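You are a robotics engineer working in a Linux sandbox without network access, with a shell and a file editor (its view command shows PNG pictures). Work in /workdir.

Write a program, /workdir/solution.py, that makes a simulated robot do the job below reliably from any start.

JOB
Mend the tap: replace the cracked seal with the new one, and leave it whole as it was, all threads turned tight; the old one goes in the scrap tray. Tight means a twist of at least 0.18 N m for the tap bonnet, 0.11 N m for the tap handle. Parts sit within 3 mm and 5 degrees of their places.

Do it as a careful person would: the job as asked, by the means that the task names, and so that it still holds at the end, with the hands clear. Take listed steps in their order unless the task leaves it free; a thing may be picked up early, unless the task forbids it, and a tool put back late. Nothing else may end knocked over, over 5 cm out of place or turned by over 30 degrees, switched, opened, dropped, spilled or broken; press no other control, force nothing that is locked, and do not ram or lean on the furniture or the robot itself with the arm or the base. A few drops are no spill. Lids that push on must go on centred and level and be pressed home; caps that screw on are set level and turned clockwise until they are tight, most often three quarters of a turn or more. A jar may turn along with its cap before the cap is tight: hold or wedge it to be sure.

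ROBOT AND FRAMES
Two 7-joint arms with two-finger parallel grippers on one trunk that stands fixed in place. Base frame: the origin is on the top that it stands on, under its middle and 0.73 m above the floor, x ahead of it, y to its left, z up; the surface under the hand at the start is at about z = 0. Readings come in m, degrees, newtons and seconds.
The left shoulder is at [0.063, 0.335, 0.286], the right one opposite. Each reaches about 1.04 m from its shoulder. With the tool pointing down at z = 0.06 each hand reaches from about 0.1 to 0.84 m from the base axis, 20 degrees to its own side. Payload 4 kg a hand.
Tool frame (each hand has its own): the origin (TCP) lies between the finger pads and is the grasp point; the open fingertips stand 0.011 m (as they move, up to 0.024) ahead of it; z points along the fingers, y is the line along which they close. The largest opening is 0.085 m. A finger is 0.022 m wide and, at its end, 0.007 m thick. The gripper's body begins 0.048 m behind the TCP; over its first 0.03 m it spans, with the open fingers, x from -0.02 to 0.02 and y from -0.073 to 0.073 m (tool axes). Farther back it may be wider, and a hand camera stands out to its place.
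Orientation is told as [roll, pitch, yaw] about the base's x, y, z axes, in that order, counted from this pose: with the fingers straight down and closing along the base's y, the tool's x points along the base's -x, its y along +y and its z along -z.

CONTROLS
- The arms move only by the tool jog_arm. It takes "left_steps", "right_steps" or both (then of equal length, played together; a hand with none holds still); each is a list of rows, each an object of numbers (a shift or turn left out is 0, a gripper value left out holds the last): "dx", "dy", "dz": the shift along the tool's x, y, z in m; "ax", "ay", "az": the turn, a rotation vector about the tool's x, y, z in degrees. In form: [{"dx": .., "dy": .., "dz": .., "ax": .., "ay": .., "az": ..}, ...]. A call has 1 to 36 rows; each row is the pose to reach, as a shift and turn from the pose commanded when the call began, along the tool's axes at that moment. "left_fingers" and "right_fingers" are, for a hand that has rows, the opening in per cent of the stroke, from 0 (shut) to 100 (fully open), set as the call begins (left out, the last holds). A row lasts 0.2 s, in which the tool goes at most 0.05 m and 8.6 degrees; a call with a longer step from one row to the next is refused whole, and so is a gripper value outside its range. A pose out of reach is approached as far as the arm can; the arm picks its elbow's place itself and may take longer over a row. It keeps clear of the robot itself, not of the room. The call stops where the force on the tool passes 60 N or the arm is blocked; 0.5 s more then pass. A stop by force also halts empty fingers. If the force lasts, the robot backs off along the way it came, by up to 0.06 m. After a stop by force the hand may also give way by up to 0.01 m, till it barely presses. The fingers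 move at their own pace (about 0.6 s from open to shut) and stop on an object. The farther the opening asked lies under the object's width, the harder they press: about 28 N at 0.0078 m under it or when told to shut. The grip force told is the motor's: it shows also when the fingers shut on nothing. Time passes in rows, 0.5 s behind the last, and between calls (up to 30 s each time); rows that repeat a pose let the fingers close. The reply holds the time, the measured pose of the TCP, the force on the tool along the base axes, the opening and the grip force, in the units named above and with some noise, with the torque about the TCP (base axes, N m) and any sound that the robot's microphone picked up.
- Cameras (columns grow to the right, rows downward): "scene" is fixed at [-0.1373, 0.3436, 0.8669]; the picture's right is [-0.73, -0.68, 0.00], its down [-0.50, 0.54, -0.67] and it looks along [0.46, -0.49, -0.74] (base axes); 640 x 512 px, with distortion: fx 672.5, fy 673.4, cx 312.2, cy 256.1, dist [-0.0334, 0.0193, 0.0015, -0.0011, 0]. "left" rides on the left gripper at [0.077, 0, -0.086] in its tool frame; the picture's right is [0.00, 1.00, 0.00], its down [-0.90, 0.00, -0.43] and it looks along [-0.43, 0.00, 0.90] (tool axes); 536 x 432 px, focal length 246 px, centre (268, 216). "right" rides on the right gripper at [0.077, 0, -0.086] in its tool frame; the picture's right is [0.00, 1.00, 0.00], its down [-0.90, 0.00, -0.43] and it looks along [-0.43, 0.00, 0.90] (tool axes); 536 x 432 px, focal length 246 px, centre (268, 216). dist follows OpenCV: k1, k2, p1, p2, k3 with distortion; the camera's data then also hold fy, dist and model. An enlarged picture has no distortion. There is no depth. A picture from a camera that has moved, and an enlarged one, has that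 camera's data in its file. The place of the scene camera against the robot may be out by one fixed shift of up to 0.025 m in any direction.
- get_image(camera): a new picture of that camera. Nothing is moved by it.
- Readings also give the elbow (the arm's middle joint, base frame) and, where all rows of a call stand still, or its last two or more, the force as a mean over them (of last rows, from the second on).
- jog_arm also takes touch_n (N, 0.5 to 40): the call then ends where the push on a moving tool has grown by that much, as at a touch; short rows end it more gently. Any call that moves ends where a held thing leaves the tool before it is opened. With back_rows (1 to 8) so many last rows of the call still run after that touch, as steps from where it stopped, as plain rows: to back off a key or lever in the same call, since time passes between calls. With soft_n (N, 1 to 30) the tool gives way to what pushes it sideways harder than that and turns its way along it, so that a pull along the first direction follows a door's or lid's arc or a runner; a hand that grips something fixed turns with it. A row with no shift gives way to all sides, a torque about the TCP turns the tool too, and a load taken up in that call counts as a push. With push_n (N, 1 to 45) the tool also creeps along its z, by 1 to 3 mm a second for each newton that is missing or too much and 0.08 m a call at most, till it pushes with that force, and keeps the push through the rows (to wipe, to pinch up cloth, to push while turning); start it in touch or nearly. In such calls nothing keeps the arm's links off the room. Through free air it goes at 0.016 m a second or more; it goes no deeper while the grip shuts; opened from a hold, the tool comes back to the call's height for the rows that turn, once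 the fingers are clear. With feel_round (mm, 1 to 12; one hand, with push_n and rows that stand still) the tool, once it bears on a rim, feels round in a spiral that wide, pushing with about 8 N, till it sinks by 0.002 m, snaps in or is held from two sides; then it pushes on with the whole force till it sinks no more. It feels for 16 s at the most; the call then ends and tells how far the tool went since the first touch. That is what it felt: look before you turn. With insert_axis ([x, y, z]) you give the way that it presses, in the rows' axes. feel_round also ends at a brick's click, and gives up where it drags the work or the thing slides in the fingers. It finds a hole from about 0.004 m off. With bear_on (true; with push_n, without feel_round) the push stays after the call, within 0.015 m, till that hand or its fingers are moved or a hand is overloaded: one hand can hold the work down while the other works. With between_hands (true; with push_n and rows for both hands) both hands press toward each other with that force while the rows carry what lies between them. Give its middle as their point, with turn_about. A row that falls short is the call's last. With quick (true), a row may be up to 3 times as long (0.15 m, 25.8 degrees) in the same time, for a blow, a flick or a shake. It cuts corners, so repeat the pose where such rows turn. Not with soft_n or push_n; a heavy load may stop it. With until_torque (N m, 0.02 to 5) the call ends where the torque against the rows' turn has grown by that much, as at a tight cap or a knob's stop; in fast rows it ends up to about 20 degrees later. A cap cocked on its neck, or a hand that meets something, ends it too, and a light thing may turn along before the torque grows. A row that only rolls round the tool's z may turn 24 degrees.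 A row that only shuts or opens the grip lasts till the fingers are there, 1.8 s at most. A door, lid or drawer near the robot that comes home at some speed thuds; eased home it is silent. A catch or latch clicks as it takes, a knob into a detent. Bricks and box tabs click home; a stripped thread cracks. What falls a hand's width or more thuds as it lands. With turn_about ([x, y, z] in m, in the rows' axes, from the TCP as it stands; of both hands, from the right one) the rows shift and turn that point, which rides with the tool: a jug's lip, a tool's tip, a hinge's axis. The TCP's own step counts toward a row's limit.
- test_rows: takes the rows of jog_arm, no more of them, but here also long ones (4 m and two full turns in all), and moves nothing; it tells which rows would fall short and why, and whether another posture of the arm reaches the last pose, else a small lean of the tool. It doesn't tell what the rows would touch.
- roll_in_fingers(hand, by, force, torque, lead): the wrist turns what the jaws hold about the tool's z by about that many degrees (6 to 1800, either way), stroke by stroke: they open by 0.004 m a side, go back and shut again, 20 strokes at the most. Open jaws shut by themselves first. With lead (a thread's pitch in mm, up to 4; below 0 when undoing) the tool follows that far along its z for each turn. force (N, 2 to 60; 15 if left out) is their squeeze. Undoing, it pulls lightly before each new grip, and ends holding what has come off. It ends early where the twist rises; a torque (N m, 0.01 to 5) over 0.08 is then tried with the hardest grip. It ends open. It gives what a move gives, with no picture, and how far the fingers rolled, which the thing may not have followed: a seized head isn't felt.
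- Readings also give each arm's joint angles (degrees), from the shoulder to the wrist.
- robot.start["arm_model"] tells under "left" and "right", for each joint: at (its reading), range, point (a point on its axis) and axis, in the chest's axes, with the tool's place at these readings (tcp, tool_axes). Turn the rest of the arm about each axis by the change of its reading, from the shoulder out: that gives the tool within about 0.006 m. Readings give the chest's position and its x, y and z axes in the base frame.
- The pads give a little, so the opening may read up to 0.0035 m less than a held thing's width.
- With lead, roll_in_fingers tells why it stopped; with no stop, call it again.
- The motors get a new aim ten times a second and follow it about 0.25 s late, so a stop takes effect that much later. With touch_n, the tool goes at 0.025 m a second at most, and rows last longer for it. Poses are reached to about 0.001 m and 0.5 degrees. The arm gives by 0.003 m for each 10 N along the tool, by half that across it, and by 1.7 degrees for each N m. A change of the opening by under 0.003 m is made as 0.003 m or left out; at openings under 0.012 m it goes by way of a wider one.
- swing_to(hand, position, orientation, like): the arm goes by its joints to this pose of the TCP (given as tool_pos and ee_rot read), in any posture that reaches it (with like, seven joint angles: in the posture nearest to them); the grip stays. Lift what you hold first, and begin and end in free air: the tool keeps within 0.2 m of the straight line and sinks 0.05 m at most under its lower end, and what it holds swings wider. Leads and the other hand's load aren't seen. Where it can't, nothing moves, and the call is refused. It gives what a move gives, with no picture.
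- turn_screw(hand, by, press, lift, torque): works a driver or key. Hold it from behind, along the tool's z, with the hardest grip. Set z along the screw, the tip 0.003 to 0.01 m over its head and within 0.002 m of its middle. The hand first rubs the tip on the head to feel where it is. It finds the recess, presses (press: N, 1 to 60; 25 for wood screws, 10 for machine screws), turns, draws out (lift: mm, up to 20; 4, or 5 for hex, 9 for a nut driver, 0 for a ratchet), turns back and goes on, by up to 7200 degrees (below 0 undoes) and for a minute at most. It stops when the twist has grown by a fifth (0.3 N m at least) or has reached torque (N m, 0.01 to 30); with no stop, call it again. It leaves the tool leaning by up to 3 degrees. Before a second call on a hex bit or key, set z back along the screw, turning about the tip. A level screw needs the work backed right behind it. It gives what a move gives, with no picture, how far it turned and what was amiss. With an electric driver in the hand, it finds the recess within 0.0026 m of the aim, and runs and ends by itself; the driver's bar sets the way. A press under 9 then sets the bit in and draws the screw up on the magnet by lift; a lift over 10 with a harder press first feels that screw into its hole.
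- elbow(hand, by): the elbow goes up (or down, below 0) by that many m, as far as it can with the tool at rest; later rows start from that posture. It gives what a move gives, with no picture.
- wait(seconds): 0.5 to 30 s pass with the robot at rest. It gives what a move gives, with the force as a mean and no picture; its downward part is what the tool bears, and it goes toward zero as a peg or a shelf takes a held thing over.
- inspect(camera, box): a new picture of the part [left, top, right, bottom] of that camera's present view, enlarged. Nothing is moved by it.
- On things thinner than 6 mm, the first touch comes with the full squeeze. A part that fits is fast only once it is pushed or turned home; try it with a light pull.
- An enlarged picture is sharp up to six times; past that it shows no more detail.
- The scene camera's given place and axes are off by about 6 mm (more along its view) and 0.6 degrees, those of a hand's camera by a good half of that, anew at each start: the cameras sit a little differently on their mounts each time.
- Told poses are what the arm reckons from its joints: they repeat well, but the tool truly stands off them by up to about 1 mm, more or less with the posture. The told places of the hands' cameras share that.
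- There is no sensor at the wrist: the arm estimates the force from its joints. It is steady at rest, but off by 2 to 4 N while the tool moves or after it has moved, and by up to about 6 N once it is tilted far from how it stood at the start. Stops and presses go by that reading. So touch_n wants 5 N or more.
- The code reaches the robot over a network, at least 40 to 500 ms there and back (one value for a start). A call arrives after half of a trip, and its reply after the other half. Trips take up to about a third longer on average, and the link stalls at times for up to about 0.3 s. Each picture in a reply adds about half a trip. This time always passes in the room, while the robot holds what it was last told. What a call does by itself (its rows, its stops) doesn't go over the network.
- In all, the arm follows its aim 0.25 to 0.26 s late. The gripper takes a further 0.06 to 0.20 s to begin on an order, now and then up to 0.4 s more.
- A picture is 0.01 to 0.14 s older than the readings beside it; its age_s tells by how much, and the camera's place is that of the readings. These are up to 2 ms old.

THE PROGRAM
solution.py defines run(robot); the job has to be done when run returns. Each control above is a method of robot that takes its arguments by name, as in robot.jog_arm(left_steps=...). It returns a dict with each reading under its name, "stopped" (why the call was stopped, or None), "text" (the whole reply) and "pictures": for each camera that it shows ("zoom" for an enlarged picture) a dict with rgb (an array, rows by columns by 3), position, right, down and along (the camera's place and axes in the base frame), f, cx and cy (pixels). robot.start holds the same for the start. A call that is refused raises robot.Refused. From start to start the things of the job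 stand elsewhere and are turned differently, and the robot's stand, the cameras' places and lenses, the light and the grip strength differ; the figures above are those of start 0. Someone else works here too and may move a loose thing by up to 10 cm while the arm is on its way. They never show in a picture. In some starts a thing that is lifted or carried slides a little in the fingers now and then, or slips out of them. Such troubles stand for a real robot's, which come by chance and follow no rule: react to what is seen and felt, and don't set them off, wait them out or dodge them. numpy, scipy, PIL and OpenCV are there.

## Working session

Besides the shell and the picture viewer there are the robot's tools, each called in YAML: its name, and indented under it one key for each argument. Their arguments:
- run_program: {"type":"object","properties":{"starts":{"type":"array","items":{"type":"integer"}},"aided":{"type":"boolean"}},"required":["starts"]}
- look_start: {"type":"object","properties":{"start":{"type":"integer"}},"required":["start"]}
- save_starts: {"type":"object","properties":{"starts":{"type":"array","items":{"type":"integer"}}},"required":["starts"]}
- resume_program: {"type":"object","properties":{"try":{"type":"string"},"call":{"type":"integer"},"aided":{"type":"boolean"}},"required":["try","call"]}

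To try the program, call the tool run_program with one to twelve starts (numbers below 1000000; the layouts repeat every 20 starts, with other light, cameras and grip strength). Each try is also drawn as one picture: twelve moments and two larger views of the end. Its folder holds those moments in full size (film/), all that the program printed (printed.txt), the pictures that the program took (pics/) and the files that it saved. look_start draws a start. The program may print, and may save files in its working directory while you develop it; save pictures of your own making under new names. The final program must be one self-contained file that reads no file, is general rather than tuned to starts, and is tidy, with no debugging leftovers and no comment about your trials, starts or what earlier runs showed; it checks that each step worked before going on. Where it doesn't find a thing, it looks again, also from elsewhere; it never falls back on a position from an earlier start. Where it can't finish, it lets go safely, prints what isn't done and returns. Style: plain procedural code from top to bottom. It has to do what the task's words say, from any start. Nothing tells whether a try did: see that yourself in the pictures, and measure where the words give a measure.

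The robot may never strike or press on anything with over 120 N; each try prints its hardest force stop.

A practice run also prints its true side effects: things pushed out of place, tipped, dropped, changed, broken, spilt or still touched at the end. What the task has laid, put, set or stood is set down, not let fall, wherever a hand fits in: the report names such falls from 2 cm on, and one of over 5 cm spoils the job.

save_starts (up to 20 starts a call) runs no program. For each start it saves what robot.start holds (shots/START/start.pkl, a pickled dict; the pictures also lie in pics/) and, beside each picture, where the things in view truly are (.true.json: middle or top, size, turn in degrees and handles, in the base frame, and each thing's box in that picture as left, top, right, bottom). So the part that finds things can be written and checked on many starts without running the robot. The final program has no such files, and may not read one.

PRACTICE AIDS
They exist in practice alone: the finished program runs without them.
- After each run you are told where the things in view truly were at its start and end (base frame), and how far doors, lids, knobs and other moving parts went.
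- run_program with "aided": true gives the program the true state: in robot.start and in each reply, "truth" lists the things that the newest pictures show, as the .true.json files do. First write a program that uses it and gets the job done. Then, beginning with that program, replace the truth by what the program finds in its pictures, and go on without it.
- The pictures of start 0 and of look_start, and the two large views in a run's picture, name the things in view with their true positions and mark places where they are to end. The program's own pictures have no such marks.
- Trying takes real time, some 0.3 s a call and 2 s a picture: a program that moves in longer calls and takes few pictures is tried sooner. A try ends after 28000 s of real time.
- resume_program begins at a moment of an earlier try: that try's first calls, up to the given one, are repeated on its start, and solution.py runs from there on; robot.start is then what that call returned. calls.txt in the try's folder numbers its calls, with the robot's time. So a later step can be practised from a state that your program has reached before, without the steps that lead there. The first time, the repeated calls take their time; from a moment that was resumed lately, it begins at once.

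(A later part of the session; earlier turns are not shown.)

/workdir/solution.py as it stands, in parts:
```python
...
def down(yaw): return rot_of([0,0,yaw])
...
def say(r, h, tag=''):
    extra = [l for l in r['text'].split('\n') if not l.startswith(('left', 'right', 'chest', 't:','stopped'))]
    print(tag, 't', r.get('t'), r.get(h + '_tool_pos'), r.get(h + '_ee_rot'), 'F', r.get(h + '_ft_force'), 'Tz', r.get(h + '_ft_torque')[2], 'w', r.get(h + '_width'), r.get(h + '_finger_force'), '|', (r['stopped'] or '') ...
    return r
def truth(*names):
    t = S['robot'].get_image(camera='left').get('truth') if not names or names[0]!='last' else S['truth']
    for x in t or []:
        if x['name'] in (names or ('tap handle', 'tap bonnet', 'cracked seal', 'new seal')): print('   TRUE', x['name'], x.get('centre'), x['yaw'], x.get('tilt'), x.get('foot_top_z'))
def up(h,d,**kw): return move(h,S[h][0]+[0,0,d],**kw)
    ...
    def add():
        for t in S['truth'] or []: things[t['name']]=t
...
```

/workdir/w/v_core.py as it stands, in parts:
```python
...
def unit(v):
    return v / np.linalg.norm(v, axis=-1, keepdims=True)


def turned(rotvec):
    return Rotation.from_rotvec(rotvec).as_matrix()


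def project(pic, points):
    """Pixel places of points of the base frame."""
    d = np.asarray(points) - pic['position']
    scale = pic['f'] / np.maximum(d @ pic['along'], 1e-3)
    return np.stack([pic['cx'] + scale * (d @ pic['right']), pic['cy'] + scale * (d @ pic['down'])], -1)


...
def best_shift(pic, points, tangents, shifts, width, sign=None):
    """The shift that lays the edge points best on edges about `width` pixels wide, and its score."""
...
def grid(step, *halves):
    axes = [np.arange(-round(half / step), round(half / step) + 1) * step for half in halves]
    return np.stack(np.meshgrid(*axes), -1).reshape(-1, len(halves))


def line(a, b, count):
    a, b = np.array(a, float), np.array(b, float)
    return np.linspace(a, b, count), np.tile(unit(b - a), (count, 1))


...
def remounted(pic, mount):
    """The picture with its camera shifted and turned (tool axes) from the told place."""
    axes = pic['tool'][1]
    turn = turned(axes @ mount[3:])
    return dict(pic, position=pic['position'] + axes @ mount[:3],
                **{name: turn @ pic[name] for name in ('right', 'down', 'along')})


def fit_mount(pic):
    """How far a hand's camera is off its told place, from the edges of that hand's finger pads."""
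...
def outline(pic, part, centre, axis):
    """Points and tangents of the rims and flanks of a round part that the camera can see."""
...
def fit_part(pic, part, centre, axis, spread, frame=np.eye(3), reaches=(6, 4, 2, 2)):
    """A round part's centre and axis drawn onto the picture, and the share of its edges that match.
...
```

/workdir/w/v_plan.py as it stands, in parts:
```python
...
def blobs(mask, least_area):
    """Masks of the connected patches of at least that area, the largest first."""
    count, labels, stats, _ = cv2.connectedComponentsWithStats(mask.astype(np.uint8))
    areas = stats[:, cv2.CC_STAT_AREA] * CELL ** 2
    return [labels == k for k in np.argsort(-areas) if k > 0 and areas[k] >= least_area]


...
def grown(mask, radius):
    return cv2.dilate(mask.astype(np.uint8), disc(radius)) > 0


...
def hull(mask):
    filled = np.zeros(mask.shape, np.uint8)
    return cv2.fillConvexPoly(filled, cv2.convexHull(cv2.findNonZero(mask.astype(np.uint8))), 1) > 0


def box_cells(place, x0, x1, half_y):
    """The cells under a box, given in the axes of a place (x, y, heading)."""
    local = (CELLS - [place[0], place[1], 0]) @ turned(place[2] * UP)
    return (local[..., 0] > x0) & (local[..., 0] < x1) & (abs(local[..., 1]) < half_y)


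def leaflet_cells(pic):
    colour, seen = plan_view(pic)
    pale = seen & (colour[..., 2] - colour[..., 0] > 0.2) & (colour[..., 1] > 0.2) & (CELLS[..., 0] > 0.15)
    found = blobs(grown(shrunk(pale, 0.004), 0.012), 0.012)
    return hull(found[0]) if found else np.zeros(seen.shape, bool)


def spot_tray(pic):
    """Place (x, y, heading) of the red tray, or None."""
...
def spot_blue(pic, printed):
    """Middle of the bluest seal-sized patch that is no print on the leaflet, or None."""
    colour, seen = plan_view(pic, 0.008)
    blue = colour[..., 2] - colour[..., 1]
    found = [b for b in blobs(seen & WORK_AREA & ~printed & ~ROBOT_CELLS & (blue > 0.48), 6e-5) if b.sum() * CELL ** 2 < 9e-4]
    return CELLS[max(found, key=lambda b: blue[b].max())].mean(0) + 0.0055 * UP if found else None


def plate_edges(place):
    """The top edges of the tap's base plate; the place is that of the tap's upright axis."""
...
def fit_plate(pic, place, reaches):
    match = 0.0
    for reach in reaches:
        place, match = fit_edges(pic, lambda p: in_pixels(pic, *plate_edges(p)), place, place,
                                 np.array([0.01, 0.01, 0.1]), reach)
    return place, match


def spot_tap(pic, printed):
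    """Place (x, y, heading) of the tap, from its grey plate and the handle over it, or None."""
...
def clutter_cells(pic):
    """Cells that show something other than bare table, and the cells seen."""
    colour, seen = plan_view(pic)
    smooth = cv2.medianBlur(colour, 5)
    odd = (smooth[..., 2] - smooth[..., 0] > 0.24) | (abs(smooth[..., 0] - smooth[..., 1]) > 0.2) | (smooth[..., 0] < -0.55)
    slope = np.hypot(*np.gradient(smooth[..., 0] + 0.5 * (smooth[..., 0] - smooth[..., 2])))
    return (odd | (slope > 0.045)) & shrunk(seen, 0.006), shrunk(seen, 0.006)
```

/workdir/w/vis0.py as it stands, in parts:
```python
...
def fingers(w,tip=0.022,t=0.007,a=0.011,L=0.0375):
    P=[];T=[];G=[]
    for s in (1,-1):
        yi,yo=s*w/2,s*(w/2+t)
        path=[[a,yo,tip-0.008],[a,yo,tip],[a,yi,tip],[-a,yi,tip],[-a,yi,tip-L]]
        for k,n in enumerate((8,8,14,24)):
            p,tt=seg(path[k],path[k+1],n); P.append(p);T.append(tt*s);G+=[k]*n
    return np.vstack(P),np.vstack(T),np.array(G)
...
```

```bash
cd /workdir/w; cat > p_head.py <<'EOF'
"""Mend the tap: handle and bonnet off, cracked seal into the scrap tray, new seal on, all screwed tight again.

Lengths are in metres unless marked. A pose is [x, y, z, roll, pitch, yaw] of a tool, angles in degrees.
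One arm works at a time while the other waits at its side.
"""
import cv2
import numpy as np
from scipy.optimize import least_squares
from scipy.spatial.transform import Rotation

UP = np.array([0.0, 0.0, 1.0])
SIDE = {'left': 1, 'right': -1}
SHOULDER = np.array([0.063, 0.335, 0.286])
FINGERTIP = 0.024
STUD_TOP = 0.128
STROKE = 120

# The table top as a map of square cells.
CELL = 0.002
CELLS = np.stack(np.meshgrid(np.arange(-0.12, 0.66, CELL), np.arange(-0.56, 0.6, CELL), 0.0, indexing='ij'), -1)[:, :, 0]
WORK_AREA = (CELLS[..., 0] > -0.06) & (CELLS[..., 0] < 0.56) & (abs(CELLS[..., 1] - 0.02) < 0.48)
MAST_CELLS = (abs(CELLS[..., 0] + 0.02) < 0.09) & (abs(CELLS[..., 1]) < 0.034) | (np.linalg.norm(CELLS, axis=2) < 0.05)
ARM_CELLS = np.hypot(CELLS[..., 0] - SHOULDER[0], abs(CELLS[..., 1]) - SHOULDER[1]) < 0.048
ROBOT_CELLS = MAST_CELLS | ARM_CELLS

# Edges of a finger pad as its camera sees them: both ends (mm, y from the pad's face), points, brighter side.
PAD_EDGES = [((8, 0.2, 21.45), (-8, 0.2, 21.45), 12, -1), ((-11.2, 0.2, 19), (-11.2, 0.2, -12), 20, -1),
             ((10.9, 5.5, 17.75), (10.9, 2.5, 17.75), 6, -1), ((10.9, 6.8, -12), (10.9, 6.8, 10), 10, 1),
             ((10.9, 1.7, 17), (10.9, 1.7, -12), 12, 1), ((10.9, 3, -16.2), (10.9, 6.5, -16.2), 8, 1),
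             ((-11.2, 0.8, -16.1), (-11.2, 3, -16.1), 5, -1)]

# The round parts. profile, rims, flanks and bore are (radius, height) in mm; seat is the height of the centre
# on the whole tap; the pads take hold `grip` above the centre, `depth` ahead of the tool's origin.
HANDLE = dict(name='handle', width=0.0305, height=0.079, seat=0.1535, grip=0.0245, depth=0.0, pitch=0.00125, turns=6,
              profile=[(12, 0), (12, 17), (11.2, 18), (15.5, 59), (15.5, 72), (10, 79)], bore=0,
              rims=[(12, 0), (12, 17), (15.7, 59), (15.8, 66), (15.5, 72), (10, 79)],
              flanks=[((12, 1), (12, 16), 5), ((11.4, 20), (15.3, 57), 14)])
BONNET = dict(name='bonnet', width=0.034, height=0.023, seat=0.0895, grip=0.0, depth=0.016, pitch=0.0015, turns=3,
              profile=[(17.3, 0), (17.3, 19), (16.5, 22), (15.7, 23)], bore=5.4,
              rims=[(17.3, 0), (17.2, 19), (15.7, 23), (5.5, 23)], flanks=[((17.3, 1), (17.3, 18), 6)])
NEW_SEAL = dict(name='new seal', width=0.0207, height=0.011, seat=0.0915, grip=0.0, depth=0.021, pitch=0.0, turns=0,
                profile=[(10.5, 0), (10.5, 10.2), (9.7, 11)], bore=5.2,
                rims=[(10.5, 0.5), (10.5, 10.2), (6.3, 11), (5.2, 1)], flanks=[((10.5, 1), (10.5, 9), 4)])
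OLD_SEAL = dict(NEW_SEAL, name='cracked seal')

state = {}  # the robot, its last readings, the commanded poses, the cameras, what is held
world = {}  # where things were last seen


class Unfinished(Exception):
    """A step that could not be done."""


EOF
sed -i "s/SEAL\['seat'\]/NEW_SEAL['seat']/" v_plan.py
cat > p_move.py <<'EOF'


# ---------------------------------------------------------------- moving an arm

def axes_of(pose):
    return Rotation.from_euler('xyz', pose[3:], degrees=True).as_matrix() @ np.diag([-1.0, 1.0, -1.0])


def raised(pose, by):
    return pose + [0, 0, by, 0, 0, 0]


def reading(hand, name):
    return np.array(state['readings'][f'{hand}_{name}'])


def measured(hand):
    return np.r_[reading(hand, 'tool_pos'), reading(hand, 'ee_rot')]


def rows_to(hand, poses):
    start = state['aim'][hand]
    axes, rows = axes_of(start), []
    for pose in poses:
        turn = Rotation.from_matrix(axes.T @ axes_of(pose)).as_rotvec(degrees=True)
        rows.append(dict(zip(('dx', 'dy', 'dz', 'ax', 'ay', 'az'), map(float, np.r_[(pose - start)[:3] @ axes, turn]))))
    return {f'{hand}_steps': rows}


def jog(hand, poses, opening=None, bound=False, **options):
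    """Play these poses as rows; True unless the call was stopped. bound: the tool holds on to something fixed."""
    if opening is not None:
        options[f'{hand}_fingers'] = float(np.clip(opening / 0.085 * 100, 0, 100))
    state['readings'] = state['robot'].jog_arm(**rows_to(hand, poses), **options)
    stopped, miss = state['readings']['stopped'], measured(hand) - poses[-1]
    if stopped or 'push_n' in options or np.linalg.norm(miss[:3]) > (0.006 if bound else 0.0015) or max(abs(miss[3:])) > 3:
        state['aim'][hand] = measured(hand)
    else:
        state['aim'][hand] = poses[-1] + (0 if bound else 0.25) * miss
    return not stopped


def straight(start, end, pace=0.04, turn=8.0):
    angle = np.linalg.norm(end[3:] - start[3:])
    count = int(max(1, np.ceil(np.linalg.norm(end[:3] - start[:3]) / pace), np.ceil(angle / turn)))
    return list(np.linspace(start, end, count + 1)[1:])


def glide(hand, poses, opening=None, **options):
    """Play a path of any length; True unless it was stopped."""
    chunk = 20 if abs(poses[-1][5] - state['aim'][hand][5]) > 150 else 36
    return all(jog(hand, poses[k:k + chunk], opening if k == 0 else None, **options) for k in range(0, len(poses), chunk))


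def feel_to(hand, pose, force=9, pace=0.005):
    """Go slowly toward a pose; True if nothing was touched on the way."""
    return glide(hand, straight(state['aim'][hand], pose, pace), touch_n=force)


def is_at(hand, pose):
    miss = measured(hand) - pose
    return np.linalg.norm(miss[:3]) < 0.003 and max(abs(miss[3:])) < 2


def go(hand, *waypoints, opening=None):
    """Go through free air by these poses, and make sure of the last one."""
    for _ in range(3):
        corners = [state['aim'][hand], *waypoints]
        path = [pose for a, b in zip(corners, corners[1:]) for pose in straight(a, b)]
        whole = glide(hand, path + path[-1:], opening)
        check_hold()
        if is_at(hand, waypoints[-1]):
            return
        if not whole:
            break
        waypoints = waypoints[-1:]
    raise Unfinished(f'the {hand} arm did not get to where it was sent')


def set_fingers(hand, opening):
    jog(hand, [state['aim'][hand]], opening, bound=True)


# ---------------------------------------------------------------- room for the hand

def height_map(without=None):
    """How high things stand on each cell of the table, leaving out one part."""
    heights = np.where(world['clutter'], 0.034, 0.0)
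    tap = world['tap']
    heights[box_cells(tap, -0.03, 0.11, 0.08)] = 0.0
    layers = [(box_cells(tap, -0.021, 0.1, 0.07), 0.01), (box_cells(tap, -0.06, 0.115, 0.014), 0.075),
              (box_cells(tap, 0.045, 0.07, 0.028), 0.085), (box_cells(tap, 0.066, 0.078, 0.045), 0.106),
              (world['leaflet'], 0.27), (MAST_CELLS, 0.108), (ARM_CELLS, 0.34)]
    if world['tray'] is not None:
        layers.append((box_cells(world['tray'], -0.066, 0.066, 0.051), 0.026))
    if without != 'stud':
        layers.append((round_cells(tap, 0.017), 0.195 if 'handle' in world['on tap'] else STUD_TOP))
    for name, (part, centre, axis) in world['loose'].items():
        reach = part['height'] / 2 * np.hypot(*axis[:2]) + part['width'] / 2
        if name != without:
            layers.append((round_cells(centre, reach), 2 * centre[2]))
    for cells, height in layers:
        heights[cells] = np.maximum(heights[cells], height)
    return heights


def obstacles(without=None):
    """The tops of the things on the table, as a thinned list of points."""
    heights = cv2.dilate(height_map(without), np.ones((3, 3), np.uint8))[1::3, 1::3]
    return (CELLS[1::3, 1::3] + heights[..., None] * UP)[heights > 0]


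def hand_balls(opening):
    """The hand as balls (x, y, z, radius) in tool axes."""
    balls = [(0, 0, z, 0.047) for z in (-0.11, -0.16, -0.21, -0.26, -0.31)]
    for side in (1, -1):
        pad = opening / 2 + 0.004
        balls += [(x, side * pad, z, 0.005) for x in (-0.007, 0.007) for z in (0.019, 0.005)]
        balls += [(0, side * (pad + 0.009), -0.008, 0.015), (0, side * (pad / 2 + 0.031), -0.035, 0.018),
                  (0, side * 0.044, -0.068, 0.024), (0.085, side * 0.01, -0.097, 0.028)]
    return np.array(balls)


def clearance(pose, balls, tops):
    """The least gap between the hand at this pose and the things on the table, up to 0.05."""
    centres = pose[:3] + balls[:, :3] @ axes_of(pose).T
    near = tops[np.linalg.norm(tops[:, :2] - centres[:, :2].mean(0), axis=1) < 0.25]
    gaps = centres[:, None] - near
    gaps[..., 2] = np.maximum(gaps[..., 2], 0)
    return min(0.05, (np.linalg.norm(gaps, axis=2) - balls[:, 3:]).min(initial=1))


def bearing(hand, place):
    """The yaw at which the hand's camera would point at its own shoulder: the wrist's end of travel."""
    return np.degrees(np.arctan2(place[1] - SIDE[hand] * SHOULDER[1], place[0] - SHOULDER[0]))


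def easy_yaw(hand, place, wish=0.0):
    return np.clip(wish, *np.sort(bearing(hand, place) + SIDE[hand] * np.array([25, 160])))


def strain(hand, pose):
    """How awkward a pose is for this arm: under 1 is comfortable, over 10 is out of the question."""
    wrist = pose[:3] - 0.3125 * axes_of(pose)[:, 2]
    reach = np.linalg.norm(wrist - SHOULDER * [1, SIDE[hand], 1])
    cramped = max(0, 0.29 - reach) + max(0, reach - 0.68)
    twisted = abs(pose[5] - easy_yaw(hand, wrist, pose[5]))
    return (cramped / 0.016) ** 2 + (twisted / 5) ** 2 + (pose[4] / 22) ** 2 + abs(pose[5]) / 150


def crowding(pose, opening, tops):
    """How hemmed in the hand is at a pose, on the scale of strain."""
    return ((0.05 - clearance(pose, hand_balls(opening), tops)) / 0.036) ** 8


def route(hand, goal):
    """Waypoints to a pose: up as far as needed, across, and straight down."""
    start, balls, tops = state['aim'][hand], hand_balls(float(reading(hand, 'width'))), obstacles()
    if state['held']:
        part, centre, axis = state['held']
        balls = np.vstack([balls] + [[*(centre + axis * k * part['height'] / 2), part['width'] / 2] for k in (-0.7, 0.7)])
    if np.linalg.norm((goal - start)[:2]) < 0.012 and max(abs(goal - start)[3:]) < 12:
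        return [goal]
    tops, options = tops[tops[:, 2] < 0.3], []
    for level in np.arange(min(start[2], goal[2]), 0.37, 0.02).tolist() + [0.37]:
        ends = [raised(pose, max(0, level - pose[2])) for pose in (start, goal)]
        gap = min(clearance(pose, balls, tops) for pose in [ends[0]] + straight(*ends, 0.02, 12))
        options.append((min(gap, 0.022), -level, ends))
        if gap > 0.022:
            break
    ends = max(options, key=lambda option: option[:2])[2]
    return ends[0:1] * bool(ends[0][2] > start[2]) + ends[1:] * bool(ends[1][2] > goal[2]) + [goal]


def rest_pose(hand):
    return np.array([0.28, 0.55 * SIDE[hand], 0.42, 0, 0, 80 * SIDE[hand]])


def travel(hand, goal, opening=None):
    go(hand, *route(hand, goal), opening=opening)


def make_way_for(hand):
    other = 'left' if hand == 'right' else 'right'
    if not is_at(other, rest_pose(other)):
        travel(other, rest_pose(other))


def first_in_reach(options):
    """The least costly of the options (cost, hand, poses) that its arm can follow."""
    for cost, hand, poses in sorted(options, key=lambda option: option[0])[:25]:
        if cost < 40:
            make_way_for(hand)
            text = state['robot'].test_rows(**rows_to(hand, route(hand, poses[0]) + poses[1:]))['text']
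            if 'fall short' not in text:
                return hand, poses
    raise Unfinished('neither arm has a clear way to the place')


# ---------------------------------------------------------------- looking

def with_tool(hand, pic):
    pose = measured(hand)
    pic = dict(pic, tool=(pose[:3], axes_of(pose)), opening=float(reading(hand, 'width')))
    return remounted(pic, state['mount'][hand])


def wide_view(hand):
    pic = with_tool(hand, state['robot'].get_image(camera=hand)['pictures'][hand])
    origin, axes = pic['tool']
    state['camera'][hand] = dict(pic, position=(pic['position'] - origin) @ axes,
                                 **{name: pic[name] @ axes for name in ('right', 'down', 'along')})
    return pic


def close_view(hand, centre, radius):
    """An enlarged picture of a ball of that radius round a point."""
    camera, pose = state['camera'][hand], measured(hand)
    point = (centre - pose[:3]) @ axes_of(pose)
    size = np.array(camera['rgb'].shape[1::-1])
    share = np.clip(2 * camera['f'] * radius / max((point - camera['position']) @ camera['along'], 0.01) / size[1], 0.18, 1)
    corner = np.clip(project(camera, point) - share * size / 2, 0, (1 - share) * size)
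    box = [int(v) for v in (*corner, *np.minimum(corner + share * size, size))]
    return with_tool(hand, state['robot'].inspect(camera=hand, box=box)['pictures']['zoom'])


def calibrate(hand):
    """Find the true place of a hand's camera; False if the fingers were not seen well enough."""
    state['mount'][hand] = np.zeros(6)
    wide_view(hand)
    pose = measured(hand)
    state['mount'][hand], match = fit_mount(close_view(hand, pose[:3] - 0.004 * axes_of(pose)[:, 2], 0.033))
    return match > 0.8


def see_part(hand, part, centre, axis, radius):
    """Centre, axis and match of a part that lies within this radius of where it is expected."""
    pic = close_view(hand, centre, np.hypot(part['height'], part['width']) / 2 + radius + 0.004)
    pixel = np.linalg.norm(centre - pic['position']) / pic['f']
    step = max(3 * pixel, radius / 40)
    shift, _ = best_shift(pic, *outline(pic, part, centre, axis), grid(step, radius, radius, 0), step / pixel)
    return fit_part(pic, part, centre + shift, axis, [0.003, 0.003, 0.0004, 0.005, 0.005, 0.005]) + (pic,)


def see_held(hand):
    """Measure how the held part sits in the fingers; True if it sits as it was thought to."""
    part, centre, axis = state['held']
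    pose = measured(hand)
    origin, axes = pose[:3], axes_of(pose)
    pic = close_view(hand, origin + axes @ centre, np.hypot(part['height'], part['width']) / 2 + 0.008)
    pivot = centre + part['grip'] * axis
    spread, fits = [0.003, 0.001, 0.003, 0.03, 0.08, 0.03], []
    for tilts, reach in (([0], 0.002), (np.arange(-30, 31, 5), 0.012)):
        trials = []
        for tilt in tilts:
            turn = turned([0, np.radians(tilt), 0])
            guess, along = origin + axes @ (pivot + turn @ (centre - pivot)), axes @ turn @ axis
            shifts = grid(0.0006, reach, 0, reach) @ axes.T
            shift, score = best_shift(pic, *outline(pic, part, guess, along), shifts, 3)
            trials.append((score, guess + shift, along))
        for _, guess, along in sorted(trials, key=lambda trial: -trial[0])[:3]:
            fits.append(fit_part(pic, part, guess, along, spread, axes))
        seen, along, match = max(fits, key=lambda fit: fit[2])
        if match > 0.7:
            break
    if match < 0.4:
        return True
    seen, along = (seen - origin) @ axes, along @ axes
    state['held'] = (part, seen, along)
    return np.linalg.norm(seen - centre) < 0.001 and along @ axis > np.cos(np.radians(2))
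EOF
cat >> v_plan.py <<'EOF'


def round_cells(place, radius):
    return np.hypot(CELLS[..., 0] - place[0], CELLS[..., 1] - place[1]) < radius
EOF
cat > p_job.py <<'EOF'


# ---------------------------------------------------------------- finding things

def overlook(hand, x, y):
    """A picture straight down on the table from high over this place."""
    go(hand, np.array([x, y, 0.42, 0, 25, easy_yaw(hand, (x, y), 0) / 2]), opening=0.05)
    return wide_view(hand)


def survey():
    """Map the table with both hand cameras; look again from other places while something is missing."""
    for x, middle in ((0.47, 0.05), (0.40, -0.03), (0.36, 0.12)):
        pics = {hand: overlook(hand, x, middle + 0.2 * side) for hand, side in SIDE.items()}
        world['leaflet'] = leaflet_cells(pics['right'])
        for pic in pics.values():
            printed = leaflet_cells(pic) | world['leaflet']
            if world.get('tap') is None:
                world['tap'] = spot_tap(pic, printed)
            if 'new seal' not in world['loose'] and (centre := spot_blue(pic, printed)) is not None:
                world['loose']['new seal'] = (NEW_SEAL, centre, UP)
        for pic in (pics['right'], pics['left']):
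            if world.get('tray') is None:
                world['tray'] = spot_tray(pic)
        if world['tap'] is not None and world['tray'] is not None and 'new seal' in world['loose']:
            break
    else:
        raise Unfinished('the tap, the scrap tray or the new seal is not to be seen')
    (odd_left, seen_left), (odd_right, seen_right) = (clutter_cells(pic) for pic in pics.values())
    odd = (grown(odd_left, 0.008) | ~seen_left) & (grown(odd_right, 0.008) | ~seen_right)
    odd &= ~round_cells(world['loose']['new seal'][1], 0.035)
    world['clutter'] = np.logical_or.reduce([np.zeros_like(odd)] + blobs(odd, 0.0008))


def study_tap(hand):
    """Calibrate this hand's camera over the table, and take the tap's place as this arm reckons it."""
    if hand in world['axis']:
        return
    make_way_for(hand)
    x, y, heading = world['tap']
    for ahead, height, wish in ((0, 0.27, 0), (-0.03, 0.30, 30), (0.03, 0.28, -30)):
        pose = np.array([x + ahead, y, height, 0, 0, easy_yaw(hand, (x, y), np.degrees(heading) + wish)])
        travel(hand, pose, 0.05)
        if calibrate(hand):
            wide_view(hand)
            pic = close_view(hand, np.array([x + 0.04 * np.cos(heading), y + 0.04 * np.sin(heading), 0]), 0.1)
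            trials = [world['tap'] + [0, 0, turn] for turn in np.radians(np.arange(-6, 7, 1.5))]
            shifts = [best_shift(pic, *plate_edges(place), grid(0.001, 0.012, 0.012, 0), 2) for place in trials]
            best = int(np.argmax([score for _, score in shifts]))
            place, match = fit_plate(pic, trials[best] + shifts[best][0], (4, 2, 2))
            if match > 0.5:
                world['tap'], world['axis'][hand] = place, place[:2].copy()
                return
    raise Unfinished(f'the {hand} camera gives no clear picture of the tap')


def on_stud(hand, height):
    return np.r_[world['axis'].get(hand, world['tap'][:2]), height]


def free_spot(hand, avoid=()):
    """A bare place on the table near the tap that this hand gets at with ease."""
    taken = (height_map() > 0) | ~WORK_AREA
    for place in avoid:
        taken |= round_cells(place, 0.03)
    room = cv2.distanceTransform((~taken).astype(np.uint8), cv2.DIST_L2, 5) * CELL
    reach = np.hypot(CELLS[..., 0] - SHOULDER[0], CELLS[..., 1] - SIDE[hand] * SHOULDER[1])
    away = np.linalg.norm(CELLS[..., :2] - world['tap'][:2], axis=2)
    worth = 6 * np.minimum(room, 0.085) - away - 5 * np.maximum(0, abs(reach - 0.46) - 0.16)
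    worth -= 3 * np.maximum(0, 0.16 - CELLS[..., 0])
    return CELLS[np.unravel_index(worth.argmax(), worth.shape)].copy()


# ---------------------------------------------------------------- taking and setting down

class Lost(Exception):
    """The held part is no longer between the fingers."""


def holds(hand, part):
    return abs(reading(hand, 'width') - part['width'] + 0.001) < 0.0035


def check_hold():
    if state['held'] and reading(state['hand'], 'width') < state['held'][0]['width'] - 0.0065:
        state['held'] = None
        raise Lost


def open_for(part):
    return part['width'] + 0.013


def shut_on(hand, part):
    set_fingers(hand, part['width'] - 0.01)
    return holds(hand, part)


def note_held(hand, part, centre, axis):
    pose = measured(hand)
    axes = axes_of(pose)
    state['hand'], state['held'] = hand, (part, ((centre - pose[:3]) @ axes) * [1, 0, 1], axis @ axes)
    world['loose'].pop(part['name'], None)
    world['on tap'].discard(part['name'])


def held_centre(hand):
    pose = measured(hand)
    return pose[:3] + axes_of(pose) @ state['held'][1]


def release(hand):
    part = state['held'][0]
    state['held'] = None
    set_fingers(hand, open_for(part))


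def grasp_pose(part, centre, axis, yaw, lean, floor):
    """The pose that takes a part with its fingertips clear of the floor under it."""
    pose = np.r_[centre + part['grip'] * axis, 0, lean, yaw]
    along = axes_of(pose)[:, 2]
    lowest = floor + 0.0022 + FINGERTIP * abs(along[2]) + 0.011 * np.hypot(*along[:2])
    pose[:3] -= along * max(part['depth'], (lowest - pose[2]) / abs(along[2]))
    return pose


def upright_pose(centre, yaw):
    """The pose that puts the held part upright with its centre there."""
    _, offset, axis = state['held']
    pose = np.array([0, 0, 0, 0, np.degrees(np.arctan2(axis[0], -axis[2])), yaw])
    pose[:3] = centre - axes_of(pose) @ offset
    return pose


def easiest(hand, place, lean):
    return min(strain(hand, np.r_[place, 0, lean, yaw]) for yaw in range(-150, 151, 15))


def pick_up(part, hands):
    """Take a loose part off the table, in a way that suits the stud; gives the hand."""
    for _ in range(5):
        _, centre, axis = world['loose'][part['name']]
        tops, options = obstacles(part['name']), []
        for hand in hands:
            for lean in (0, 10, -10, 20, -20, 30, -30):
                later = easiest(hand, on_stud(hand, part['seat'] + part['grip'] + part['depth']), lean)
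                for yaw in range(-150, 151, 15):
                    pose = grasp_pose(part, centre, axis, yaw, lean, 0.0)
                    if (cost := later + strain(hand, pose)) < 40:
                        cost += crowding(pose, open_for(part), tops) + 0.3 * (hand != state['hand'])
                        options.append((cost, hand, [raised(pose, 0.05), pose]))
        hand, (over, pose) = first_in_reach(options)
        study_tap(hand)
        travel(hand, over, open_for(part))
        seen, axis, match, _ = see_part(hand, part, centre, axis, 0.012)
        if match < 0.45:
            look_for(part)
            continue
        world['loose'][part['name']] = (part, seen, axis)
        pose = grasp_pose(part, seen, axis, pose[5], pose[4], 0.0)
        go(hand, raised(pose, part['height'] / 2 - part['grip'] + 0.025 - part['depth'] / 2))
        if feel_to(hand, pose):
            seen, axis, match, _ = see_part(hand, part, seen, axis, 0.004)
            if match > 0.4:
                go(hand, grasp_pose(part, seen, axis, pose[5], pose[4], 0.0))
                if shut_on(hand, part):
                    note_held(hand, part, seen, axis)
                    go(hand, raised(state['aim'][hand], 0.02))
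                    return hand
                set_fingers(hand, open_for(part))
        go(hand, raised(state['aim'][hand], 0.05))
    raise Unfinished(f"the {part['name']} could not be picked up")


def look_for(part):
    raise Unfinished(f"the {part['name']} is not to be found")


def bring_over(hand, centre, lift, without=None, wish=None):
    """Carry the held part upright to that much above a place, minding how it sits in the fingers; gives the yaw."""
    part = state['held'][0]
    tops, options = obstacles(without), []
    for yaw in range(-150, 151, 15) if wish is None else [wish]:
        pose = upright_pose(centre, yaw)
        cost = strain(hand, pose) + crowding(pose, open_for(part), tops)
        options.append((cost, hand, [raised(pose, lift), pose]))
    yaw = first_in_reach(options)[1][0][5]
    travel(hand, raised(upright_pose(centre, yaw), lift))
    for _ in range(3):
        as_thought = see_held(hand)
        go(hand, raised(upright_pose(centre, yaw), lift))
        if as_thought:
            break
    return yaw


def lower_onto(hand, centre, yaw):
    """Lower the held part till it bears on something; True if that is where its centre was to be."""
    free = feel_to(hand, raised(upright_pose(centre, yaw), -0.005), force=6, pace=0.003)
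    check_hold()
    return not free and abs(held_centre(hand)[2] - centre[2]) < 0.003


def put_aside(hand, next_hand):
    """Stand the held part on a bare place of the table."""
    part, tried = state['held'][0], []
    for _ in range(4):
        centre = free_spot(next_hand, tried) + part['height'] / 2 * UP
        yaw = bring_over(hand, centre, 0.03)
        go(hand, raised(upright_pose(centre, yaw), 0.012))
        if lower_onto(hand, centre, yaw):
            centre[:2] = held_centre(hand)[:2]
            release(hand)
            world['loose'][part['name']] = (part, centre, UP)
            go(hand, raised(state['aim'][hand], 0.05))
            seen, axis, match, _ = see_part(hand, part, centre, UP, 0.006)
            if match < 0.45:
                look_for(part)
            return
        tried.append(centre)
        go(hand, raised(state['aim'][hand], 0.03))
    raise Unfinished(f"there is no bare place for the {part['name']}")


# ---------------------------------------------------------------- the stud and its threads

def thread_hand():
    return max(SIDE, key=lambda hand: abs(world['tap'][1] - SIDE[hand] * SHOULDER[1]))


def stud_pose(hand, part, height, yaw, lean=0.0):
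    return grasp_pose(part, on_stud(hand, height), UP, yaw, lean, 0.0)


def clear_of_stud(part, height):
    """How far a part with its centre at this height has to rise to be well above the stud."""
    return STUD_TOP + 0.012 + part['height'] / 2 - height


def stroke_yaws(hand, part):
    """The least and the greatest yaw of a stroke of the wrist on the tap."""
    tops, options = obstacles('stud'), []
    for low in range(-150, 151 - STROKE, 10):
        sweep = [stud_pose(hand, part, part['seat'], low + turn) for turn in range(0, STROKE + 1, 30)]
        cost = max(strain(hand, pose) + crowding(pose, open_for(part), tops) for pose in sweep)
        options.append((cost, hand, [raised(sweep[0], 0.07)] + sweep))
    low = first_in_reach(options)[1][0][5]
    return low, low + STROKE


def centre_on_stud(hand):
    """Shut jaws centre themselves on a part on the stud, which tells the axis's place along their line."""
    pose = measured(hand)
    across = axes_of(pose)[:2, 1]
    world['axis'][hand] += 0.6 * across * ((pose[:2] - world['axis'][hand]) @ across)


def stroke(hand, start, end, pull=0.0, opening=None, rate=24):
    """Turn the tool on the stud's axis from one pose to the other, then pull upward or keep still."""
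    path = [state['aim'][hand], start] + straight(start, end, turn=rate) + [raised(end, pull)] * 2
    return jog(hand, path, opening, bound=opening is None)


def take_hold(hand, part, height, yaw):
    """Come down round a part on the stud with open fingers."""
    pose = stud_pose(hand, part, height, yaw)
    travel(hand, raised(pose, max(clear_of_stud(part, height), 0.045)), open_for(part))
    if not feel_to(hand, pose):
        go(hand, raised(state['aim'][hand], 0.04))
        raise Unfinished(f"the fingers do not get round the {part['name']}")


def draw_off(hand, part, height):
    """Draw the gripped part up off the stud; False if it holds fast."""
    start = state['aim'][hand]
    if not feel_to(hand, raised(start, clear_of_stud(part, height)), force=12) and holds(hand, part):
        return False
    return True


def unscrew(hand, part):
    """Turn a part off its thread stroke by stroke, with a light pull after each, and lift it off."""
    low, high = stroke_yaws(hand, part)
    height, lead = part['seat'], part['pitch'] * STROKE / 360
    take_hold(hand, part, height, low)
    for _ in range((part['turns'] + 3) * 360 // STROKE):
        if not shut_on(hand, part):
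            raise Unfinished(f"the {part['name']} is not between the fingers")
        centre_on_stud(hand)
        end = stud_pose(hand, part, height + lead, high)
        stroke(hand, stud_pose(hand, part, height, low), end, pull=0.003)
        height += lead
        if measured(hand)[2] > end[2] + 0.0018:
            note_held(hand, part, on_stud(hand, height + 0.0025), UP)
            if draw_off(hand, part, height + 0.003):
                check_hold()
                return
            state['held'] = None
            world['on tap'].add(part['name'])
        else:
            centre_on_stud(hand)
        stroke(hand, stud_pose(hand, part, height, high), stud_pose(hand, part, height, low), opening=open_for(part))
    raise Unfinished(f"the {part['name']} does not come off its thread")


def put_on_stud(hand, yaw=None):
    """Lower the held part over the stud to its seat, or to the start of its thread."""
    part = state['held'][0]
    height = part['seat'] + part['turns'] * part['pitch']
    lift = clear_of_stud(part, height)
    for _ in range(4):
        centre = on_stud(hand, height)
        yaw = bring_over(hand, centre, lift, 'stud', yaw)
        if lower_onto(hand, centre, yaw):
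            return
        go(hand, raised(upright_pose(centre, yaw), lift))
    raise Unfinished(f"the {part['name']} does not go onto the stud")


def screw_on(hand, low, high):
    """Screw the held part down from the start of its thread till the fingers slip on it."""
    part = state['held'][0]
    height, lead = part['seat'] + part['turns'] * part['pitch'], part['pitch'] * STROKE / 360
    rest = held_centre(hand)[2] - 0.0005
    jog(hand, [upright_pose(on_stud(hand, rest - lead * k / 16), high - STROKE * k / 16) for k in range(17)], bound=True)
    release(hand)
    world['on tap'].add(part['name'])
    height -= lead
    go(hand, stud_pose(hand, part, height, low))
    twists = []
    for count in range(2, (part['turns'] + 3) * 360 // STROKE):
        stroke(hand, stud_pose(hand, part, height, low), stud_pose(hand, part, height, high), opening=open_for(part))
        if not shut_on(hand, part):
            raise Unfinished(f"the {part['name']} is not between the fingers")
        centre_on_stud(hand)
        lower = max(height - lead, part['seat'])
        stroke(hand, stud_pose(hand, part, height, high), stud_pose(hand, part, lower, low), rate=24 if lower > part['seat'] + lead else 12)
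        centre_on_stud(hand)
        height = lower
        twists.append(reading(hand, 'ft_torque')[2])
        if len(twists) > 3 and twists[-1] - np.median(twists[:-1]) > 0.3:
            set_fingers(hand, open_for(part))
            go(hand, raised(state['aim'][hand], 0.06))
            return
    raise Unfinished(f"the {part['name']} does not get tight")


# ---------------------------------------------------------------- the steps of the job

def take_off(part):
    hand = thread_hand()
    study_tap(hand)
    make_way_for(hand)
    unscrew(hand, part)
    put_aside(hand, hand)


def put_back(part):
    hand = thread_hand()
    low, high = stroke_yaws(hand, part)
    pick_up(part, [hand])
    put_on_stud(hand, high)
    screw_on(hand, low, high)
    see_part(hand, part, on_stud(hand, part['seat']), UP, 0.002)


def scrap_old_seal():
    part, tops, options = OLD_SEAL, obstacles('stud'), []
    for hand in SIDE:
        later = min(easiest(hand, np.r_[world['tray'][:2], 0.03], lean) for lean in (0, 12, -12, 24, -24))
        for lean in (0, 10, -10, 20, -20):
            for yaw in range(-150, 151, 15):
                pose = stud_pose(hand, part, part['seat'], yaw, lean)
                if (cost := later + strain(hand, pose)) < 40:
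                    cost += crowding(pose, open_for(part), tops) + 0.3 * (hand != state['hand'])
                    options.append((cost, hand, [raised(pose, 0.05), pose]))
    hand, (_, pose) = first_in_reach(options)
    study_tap(hand)
    pose = stud_pose(hand, part, part['seat'], pose[5], pose[4])
    travel(hand, raised(pose, 0.05), open_for(part))
    see_part(hand, part, on_stud(hand, part['seat']), UP, 0.003)
    if not feel_to(hand, pose) or not shut_on(hand, part):
        raise Unfinished('the fingers do not get round the cracked seal')
    note_held(hand, part, on_stud(hand, part['seat']), UP)
    if not draw_off(hand, part, part['seat']):
        raise Unfinished('the cracked seal does not come off')
    check_hold()
    for _ in range(4):
        centre, tops, options = np.r_[world['tray'][:2], 0.004 + part['height'] / 2], obstacles(), []
        tops = tops[tops[:, 2] > 0.04]
        for lean in (0, 12, -12, 24, -24):
            for yaw in range(-150, 151, 15):
                pose = grasp_pose(part, centre, UP, yaw, lean, 0.004)
                cost = strain(hand, pose) + crowding(pose, open_for(part), tops)
                options.append((cost, hand, [raised(pose, 0.1), pose]))
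        _, (over, pose) = first_in_reach(options)
        travel(hand, over)
        if tray_is_under(hand, centre):
            go(hand, raised(pose, 0.035))
            feel_to(hand, raised(pose, -0.004), force=6, pace=0.004)
            check_hold()
            release(hand)
            go(hand, raised(pose, 0.06))
            see_part(hand, part, centre, UP, 0.01)
            return
    raise Unfinished('the scrap tray is not to be found')


def tray_is_under(hand, centre):
    wide_view(hand)
    return True


def fit_new_seal():
    hand = pick_up(NEW_SEAL, SIDE)
    put_on_stud(hand)
    release(hand)
    go(hand, raised(state['aim'][hand], 0.05))
    see_part(hand, NEW_SEAL, on_stud(hand, NEW_SEAL['seat']), UP, 0.003)


def run(robot):
    state.update(robot=robot, readings=robot.wait(seconds=0.5), held=None, hand=None, camera={},
                 mount={hand: np.zeros(6) for hand in SIDE})
    state['aim'] = {hand: measured(hand) for hand in SIDE}
    world.clear()
    world.update({'loose': {}, 'axis': {}, 'on tap': {'handle', 'bonnet', 'cracked seal'}})
    steps = [('find the things', survey, ()), ('take off the handle', take_off, (HANDLE,)),
             ('take off the bonnet', take_off, (BONNET,)), ('scrap the cracked seal', scrap_old_seal, ()),
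             ('fit the new seal', fit_new_seal, ()), ('screw on the bonnet', put_back, (BONNET,)),
             ('screw on the handle', put_back, (HANDLE,))]
    for number, (_, step, arguments) in enumerate(steps):
        try:
            step(*arguments)
        except (Unfinished, Lost, robot.Refused) as problem:
            print(f'Stopped: {problem!r}. Not done:', ', '.join(name for name, _, _ in steps[number:]))
            return
    for hand in SIDE:
        travel(hand, rest_pose(hand))
    print('The tap is mended.')
EOF
cat > d_hooks.py <<'EOF'


# ---------------------------------------------------------------- DEV HOOKS
import pickle as _pk, time as _tm, traceback as _tb, sys as _sys
from PIL import Image as _Im
_log = open('log.txt', 'w'); _D = dict(n=0, truth=None, calls=0, pic=None)
def _f(v, k=1, d=1): return np.round(np.asarray(v, float) * k, d).tolist()
def _say(*a):
    print('%6.1f #%d' % (state['readings'].get('t', 0) if 'readings' in state else 0, _D['calls']), *a, file=_log); _log.flush()
_NAMES = {'handle': 'tap handle', 'bonnet': 'tap bonnet'}
def _true(name):
    for t in _D['truth'] or []:
        if t['name'] == _NAMES.get(name, name): return t
class _Robot:
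    def __init__(s, r): s.r = r; s.Refused = r.Refused; s.start = r.start
    def __getattr__(s, k):
        def call(**kw):
            _D['calls'] += 1
            try: r = getattr(s.r, k)(**kw)
            except Exception as e: _say('REFUSED', k, e); raise
            if k in ('inspect', 'get_image'): _D['truth'] = r.get('truth')
            if k == 'test_rows' and 'fall short' in r['text']: _say('  test', r['text'][:230])
            if k == 'jog_arm':
                h = 'left' if 'left_steps' in kw else 'right'
                extra = [l for l in r['text'].split('\n') if not l.startswith(('left', 'right', 'chest', 't:', 'stopped'))]
                _say('  jog', h[0], _sys._getframe(2).f_code.co_name[:8], len(kw[h + '_steps']), _f(r[h + '_tool_pos'], 1000), r[h + '_ee_rot'], 'F', r[h + '_ft_force'], 'Tz', r[h + '_ft_torque'][2], 'w', _f(r[h + '_width'], 1000), r[h + '_finger_force'], 'el', _f(r[h + '_elbow'][2], 1, 2), (r['stopped'] or '')[:400], extra or '')
                if extra or (r['stopped'] and 'changed by as much' not in r['stopped']): print('%.0f' % r['t'], (r['stopped'] or '')[:120], str(extra)[:150])
            return r
        return call
def _keep(tag, pic, **more):
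    _D['n'] += 1; name = '%03d_%s' % (_D['n'], tag)
    d = {k: v for k, v in pic.items() if isinstance(k, str)}; d.update(truth=_D['truth'], **more)
    _pk.dump(d, open(name + '.pkl', 'wb')); return name
def _wrap(name, after=None):
    f = globals()[name]
    def g(*a, **k):
        if not after: _say(name, [x['name'] if isinstance(x, dict) and 'name' in x else x for x in a if isinstance(x, (str, dict)) and (isinstance(x, str) or 'name' in x)])
        before = state.get('held'); r = f(*a, **k)
        if after: after(r, before, *a, **k)
        return r
    globals()[name] = g
def _a_close(r, b, hand, *a): _D['pic'] = r
def _a_wide(r, b, hand): _say('wide', _keep('wide_' + hand, r))
def _a_cal(r, b, hand): _say('cal', hand, r, _f(state['mount'][hand], 1000), _keep('cal_' + hand, _D['pic']))
def _err(name, c):
    t = _true(name); return (_f(c - t['centre'], 1000), 'tilt', t.get('tilt')) if t else None
def _a_see(r, b, hand, part, centre, axis, radius):
    _say('see', part['name'], 'match %.2f' % r[2], 'moved', _f(r[0] - centre, 1000), 'err', _err(part['name'], r[0]), _keep('see_' + part['name'].replace(' ', '_'), _D['pic'], part=part['name'], guess=(centre, axis, radius), fit=r[:3]))
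def _a_held(r, b, hand):
    p, c, a = state['held']
    _say('held', p['name'], r, _f(c, 1000), _f(np.degrees(a[:2])), 'was', _f(b[1], 1000), 'err', _err(p['name'], held_centre(hand)), _keep('held_' + p['name'].replace(' ', '_'), _D['pic'], part=p['name'], guess=b[1:], fit=(c, a)))
def _a_study(r, b, hand):
    if _D.get(hand) is None: _D[hand] = 1; _say('tap', hand, _f(world['axis'][hand], 1000), _f(np.degrees(world['tap'][2])), _keep('tap_' + hand, _D['pic']))
def _a_first(r, b, options): _say('plan', r[0], _f(r[1][-1][:3], 1000, 0), _f(r[1][-1][3:]), 'cost %.1f' % min(o[0] for o in options if o[2] is r[1]))
def _a_survey(r, b): _say('survey', _f(world['tap'], 1, 3), _f(world['tray'], 1, 3), _f(world['loose']['new seal'][1], 1, 3)); _pk.dump(world, open('world.pkl', 'wb'))
for _n, _a in (('close_view', _a_close), ('wide_view', _a_wide), ('calibrate', _a_cal), ('see_part', _a_see), ('see_held', _a_held), ('study_tap', _a_study), ('first_in_reach', _a_first), ('survey', _a_survey)): _wrap(_n, _a)
for _n in ('unscrew', 'put_aside', 'pick_up', 'put_on_stud', 'screw_on', 'scrap_old_seal', 'fit_new_seal', 'look_for'): _wrap(_n)
_run = run
def run(robot):
    try: _run(_Robot(robot))
    except Exception: _say(_tb.format_exc()); print(_tb.format_exc()[-700:])
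    _say('axis', {h: _f(a, 1000) for h, a in world.get('axis', {}).items()})
    for h in SIDE:
        _keep('end_' + h, wide_view(h))
    _log.close()
EOF
cat > build.sh <<'EOF'
cd /workdir/w
cat p_head.py v_core.py > all.py; printf '\n\n' >> all.py; cat v_plan.py p_move.py p_job.py >> all.py
if [ "$1" = final ]; then cp all.py ../solution.py; else cat all.py d_hooks.py $2 > ../solution.py; fi
python3 -m pyflakes all.py 2>/dev/null; python3 -c "import ast;ast.parse(open('/workdir/solution.py').read())"
EOF
sh build.sh; wc -l all.py
```

```text
1080 all.py
```

run_program:
  starts: [0]
  aided: true

```text
start 0: the program ran to its end; ended at 5 s after 6 calls; force stops 0; side effects: none; picture: runs/016_start0/film.png
truly, at the start (base frame, m): new seal middle [0.259, 0.038, 0.006], turned -177.0 degrees; tap bonnet middle [0.32, 0.13, 0.089], turned -90.0 degrees; tap handle middle [0.32, 0.13, 0.154], turned -90.0 degrees; drip scrap top [0.244, -0.181, 0.004], turned -76.0 degrees; leaflet middle [0.535, -0.191, 0.133], turned -84.0 degrees; handle rest middle [0.338, -0.011, 0.017], turned -69.0 degrees; scrap tray middle [0.244, -0.181, 0.013], turned -76.0 degrees
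truly, at the end (base frame, m): new seal middle [0.259, 0.038, 0.006], turned -177.0 degrees; tap bonnet middle [0.32, 0.13, 0.089], turned -90.0 degrees; tap handle middle [0.32, 0.13, 0.154], turned -90.0 degrees; drip scrap top [0.244, -0.181, 0.004], turned -76.0 degrees; leaflet middle [0.535, -0.191, 0.133], turned -84.0 degrees; handle rest middle [0.338, -0.011, 0.017], turned -69.0 degrees; scrap tray middle [0.244, -0.181, 0.013], turned -76.0 degrees
Stopped: Unfinished('the left arm did not get to where it was sent'). Not done: find the things, take off the handle, take off the bonnet, scrap the cracked seal, fit the new seal, screw on the bonnet, screw on the handle
```

```bash
cd /workdir; cat runs/016_start0/log.txt
```

```text
   1.1 #2   jog l <genexpr 6 [441.8, 234.6, 427.1] [-0.9, 18.8, 5.3] F [-2.3, -0.2, 0.7] Tz -0.01 w 50.4 0.0 el 0.67  
   2.9 #3   jog l <genexpr 2 [443.3, 235.9, 427.7] [-0.9, 18.8, 5.2] F [-2.4, 0.6, -1.1] Tz 0.05 w 50.4 0.1 el 0.66  
   3.8 #4   jog l <genexpr 2 [444.1, 236.5, 426.1] [-0.9, 18.8, 5.3] F [-1.2, 0.9, -0.7] Tz -0.21 w 50.4 0.0 el 0.66  
   4.6 #4 axis {}
   4.6 #5 wide 001_wide_left
   4.6 #6 wide 003_wide_right
```

```bash
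cd /workdir/w; python3 - <<'EOF'
s=open('p_job.py').read()
a=s.index('def overlook'); b=s.index('def study_tap')
s=s[:a]+'''def overlook(hand, y, pitch):
    """A picture down on the table from high above; more pitch looks nearer to the robot."""
    pose = np.array([0.39 - 0.0016 * pitch, y, 0.42, 0, pitch, easy_yaw(hand, (0.36, y)) / 2])
    path = straight(state['aim'][hand], pose)
    glide(hand, path + path[-1:], 0.06)
    return wide_view(hand)


def survey():
    """Map the table with both hand cameras; look again from other places while something is missing."""
    for middle in (0.05, -0.04, 0.14):
        pics = [overlook(hand, middle + 0.2 * SIDE[hand], pitch) for pitch in (24, 0) for hand in ('right', 'left')]
        world['leaflet'] = leaflet_cells(pics[0]) | leaflet_cells(pics[2])
        for pic in pics:
            printed = leaflet_cells(pic) | world['leaflet']
            if world.get('tray') is None:
                world['tray'] = spot_tray(pic)
            if world.get('tap') is None:
                world['tap'] = spot_tap(pic, printed)
            if 'new seal' not in world['loose'] and (centre := spot_blue(pic, printed)) is not None:
                world['loose']['new seal'] = (NEW_SEAL, centre, UP)
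        if world['tap'] is not None and world['tray'] is not None and 'new seal' in world['loose']:
            map_clutter(pics)
            return
    raise Unfinished('the tap, the scrap tray or the new seal is not to be seen')


def map_clutter(pics):
    """Mark what stands on the table besides the things that are known by name."""
    views = [clutter_cells(pic) for pic in pics]
    odd = 2 * sum(grown(cells, 0.008) & seen for cells, seen in views) > sum(seen for _, seen in views)
    world['clutter'] = np.zeros_like(odd)
    for blob in blobs(odd & ~grown(height_map() > 0, 0.016), 0.0006):
        world['clutter'] |= hull(blob) if hull(blob).sum() * CELL ** 2 < 0.015 else blob
    world['clutter'] |= sum(seen for _, seen in views) == 0


'''+s[b:]
open('p_job.py','w').write(s)
s=open('p_move.py').read()
s=s.replace("""    tap = world['tap']
    heights[box_cells(tap, -0.03, 0.11, 0.08)] = 0.0
""","""    tap = world['tap']
""")
a=s.index('def strain'); b=s.index('def crowding')
s=s[:a]+'''def strain(hand, pose):
    """How awkward a pose is for this arm: under 1 is comfortable, over 10 is out of the question."""
    along = axes_of(pose)[:, 2]
    wrist = pose[:3] - 0.3125 * along
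    out = wrist - SHOULDER * [1, SIDE[hand], 1]
    reach = np.linalg.norm(out)
    cramped = max(0, 0.29 - reach) + max(0, reach - 0.68)
    forearm = np.arcsin(out[2] / reach) - np.arccos(np.clip((reach ** 2 - 0.0783) / (0.6286 * reach), -1, 1))
    bend = np.degrees(np.arccos(along @ (np.cos(forearm) * unit(out * [1, 1, 0]) + np.sin(forearm) * UP)))
    twisted = abs(pose[5] - easy_yaw(hand, wrist, pose[5])) + max(0, bend - 105)
    return (cramped / 0.016) ** 2 + (twisted / 5) ** 2 + (pose[4] / 22) ** 2 + abs(pose[5]) / 150


'''+s[b:]
open('p_move.py','w').write(s)
s=open('d_hooks.py').read()
s=s.replace("_sys._getframe(2).f_code.co_name[:8]","next(f.name[:9] for f in _tb.extract_stack()[::-1] if f.name not in ('call','jog','glide','<genexpr>','go','g'))")
s=s.replace("_keep('wide_' + hand, r))","_keep('wide_' + hand, r))").replace("        _keep('end_' + h, wide_view(h))","        wide_view(h)")
open('d_hooks.py','w').write(s)
EOF
sh build.sh
```

```text
(no output)
```

run_program:
  starts: [0]
  aided: true

```text
start 0: the program ran to its end; ended at 460 s after 238 calls; force stops 0; side effects: drip bonnet is still touched; picture: runs/017_start0/film.png
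truly, at the start (base frame, m): new seal middle [0.259, 0.038, 0.006], turned -177.0 degrees; tap bonnet middle [0.32, 0.13, 0.089], turned -90.0 degrees; tap handle middle [0.32, 0.13, 0.154], turned -90.0 degrees; drip scrap top [0.244, -0.181, 0.004], turned -76.0 degrees; leaflet middle [0.535, -0.191, 0.133], turned -84.0 degrees; handle rest middle [0.338, -0.011, 0.017], turned -69.0 degrees; scrap tray middle [0.244, -0.181, 0.013], turned -76.0 degrees
truly, at the end (base frame, m): new seal middle [0.321, 0.13, 0.091], turned -136.0 degrees; tap bonnet middle [0.32, 0.13, 0.089], turned -110.0 degrees; tap handle middle [0.219, 0.218, 0.04], turned -113.0 degrees; cracked seal middle [0.243, -0.177, 0.01], turned -91.0 degrees; drip scrap top [0.244, -0.181, 0.004], turned -76.0 degrees; handle rest middle [0.338, -0.011, 0.017], turned -69.0 degrees; scrap tray middle [0.244, -0.181, 0.013], turned -76.0 degrees; leaflet middle [0.535, -0.191, 0.133], turned -84.0 degrees
Stopped: Unfinished('the bonnet does not get tight'). Not done: screw on the bonnet, screw on the handle
```

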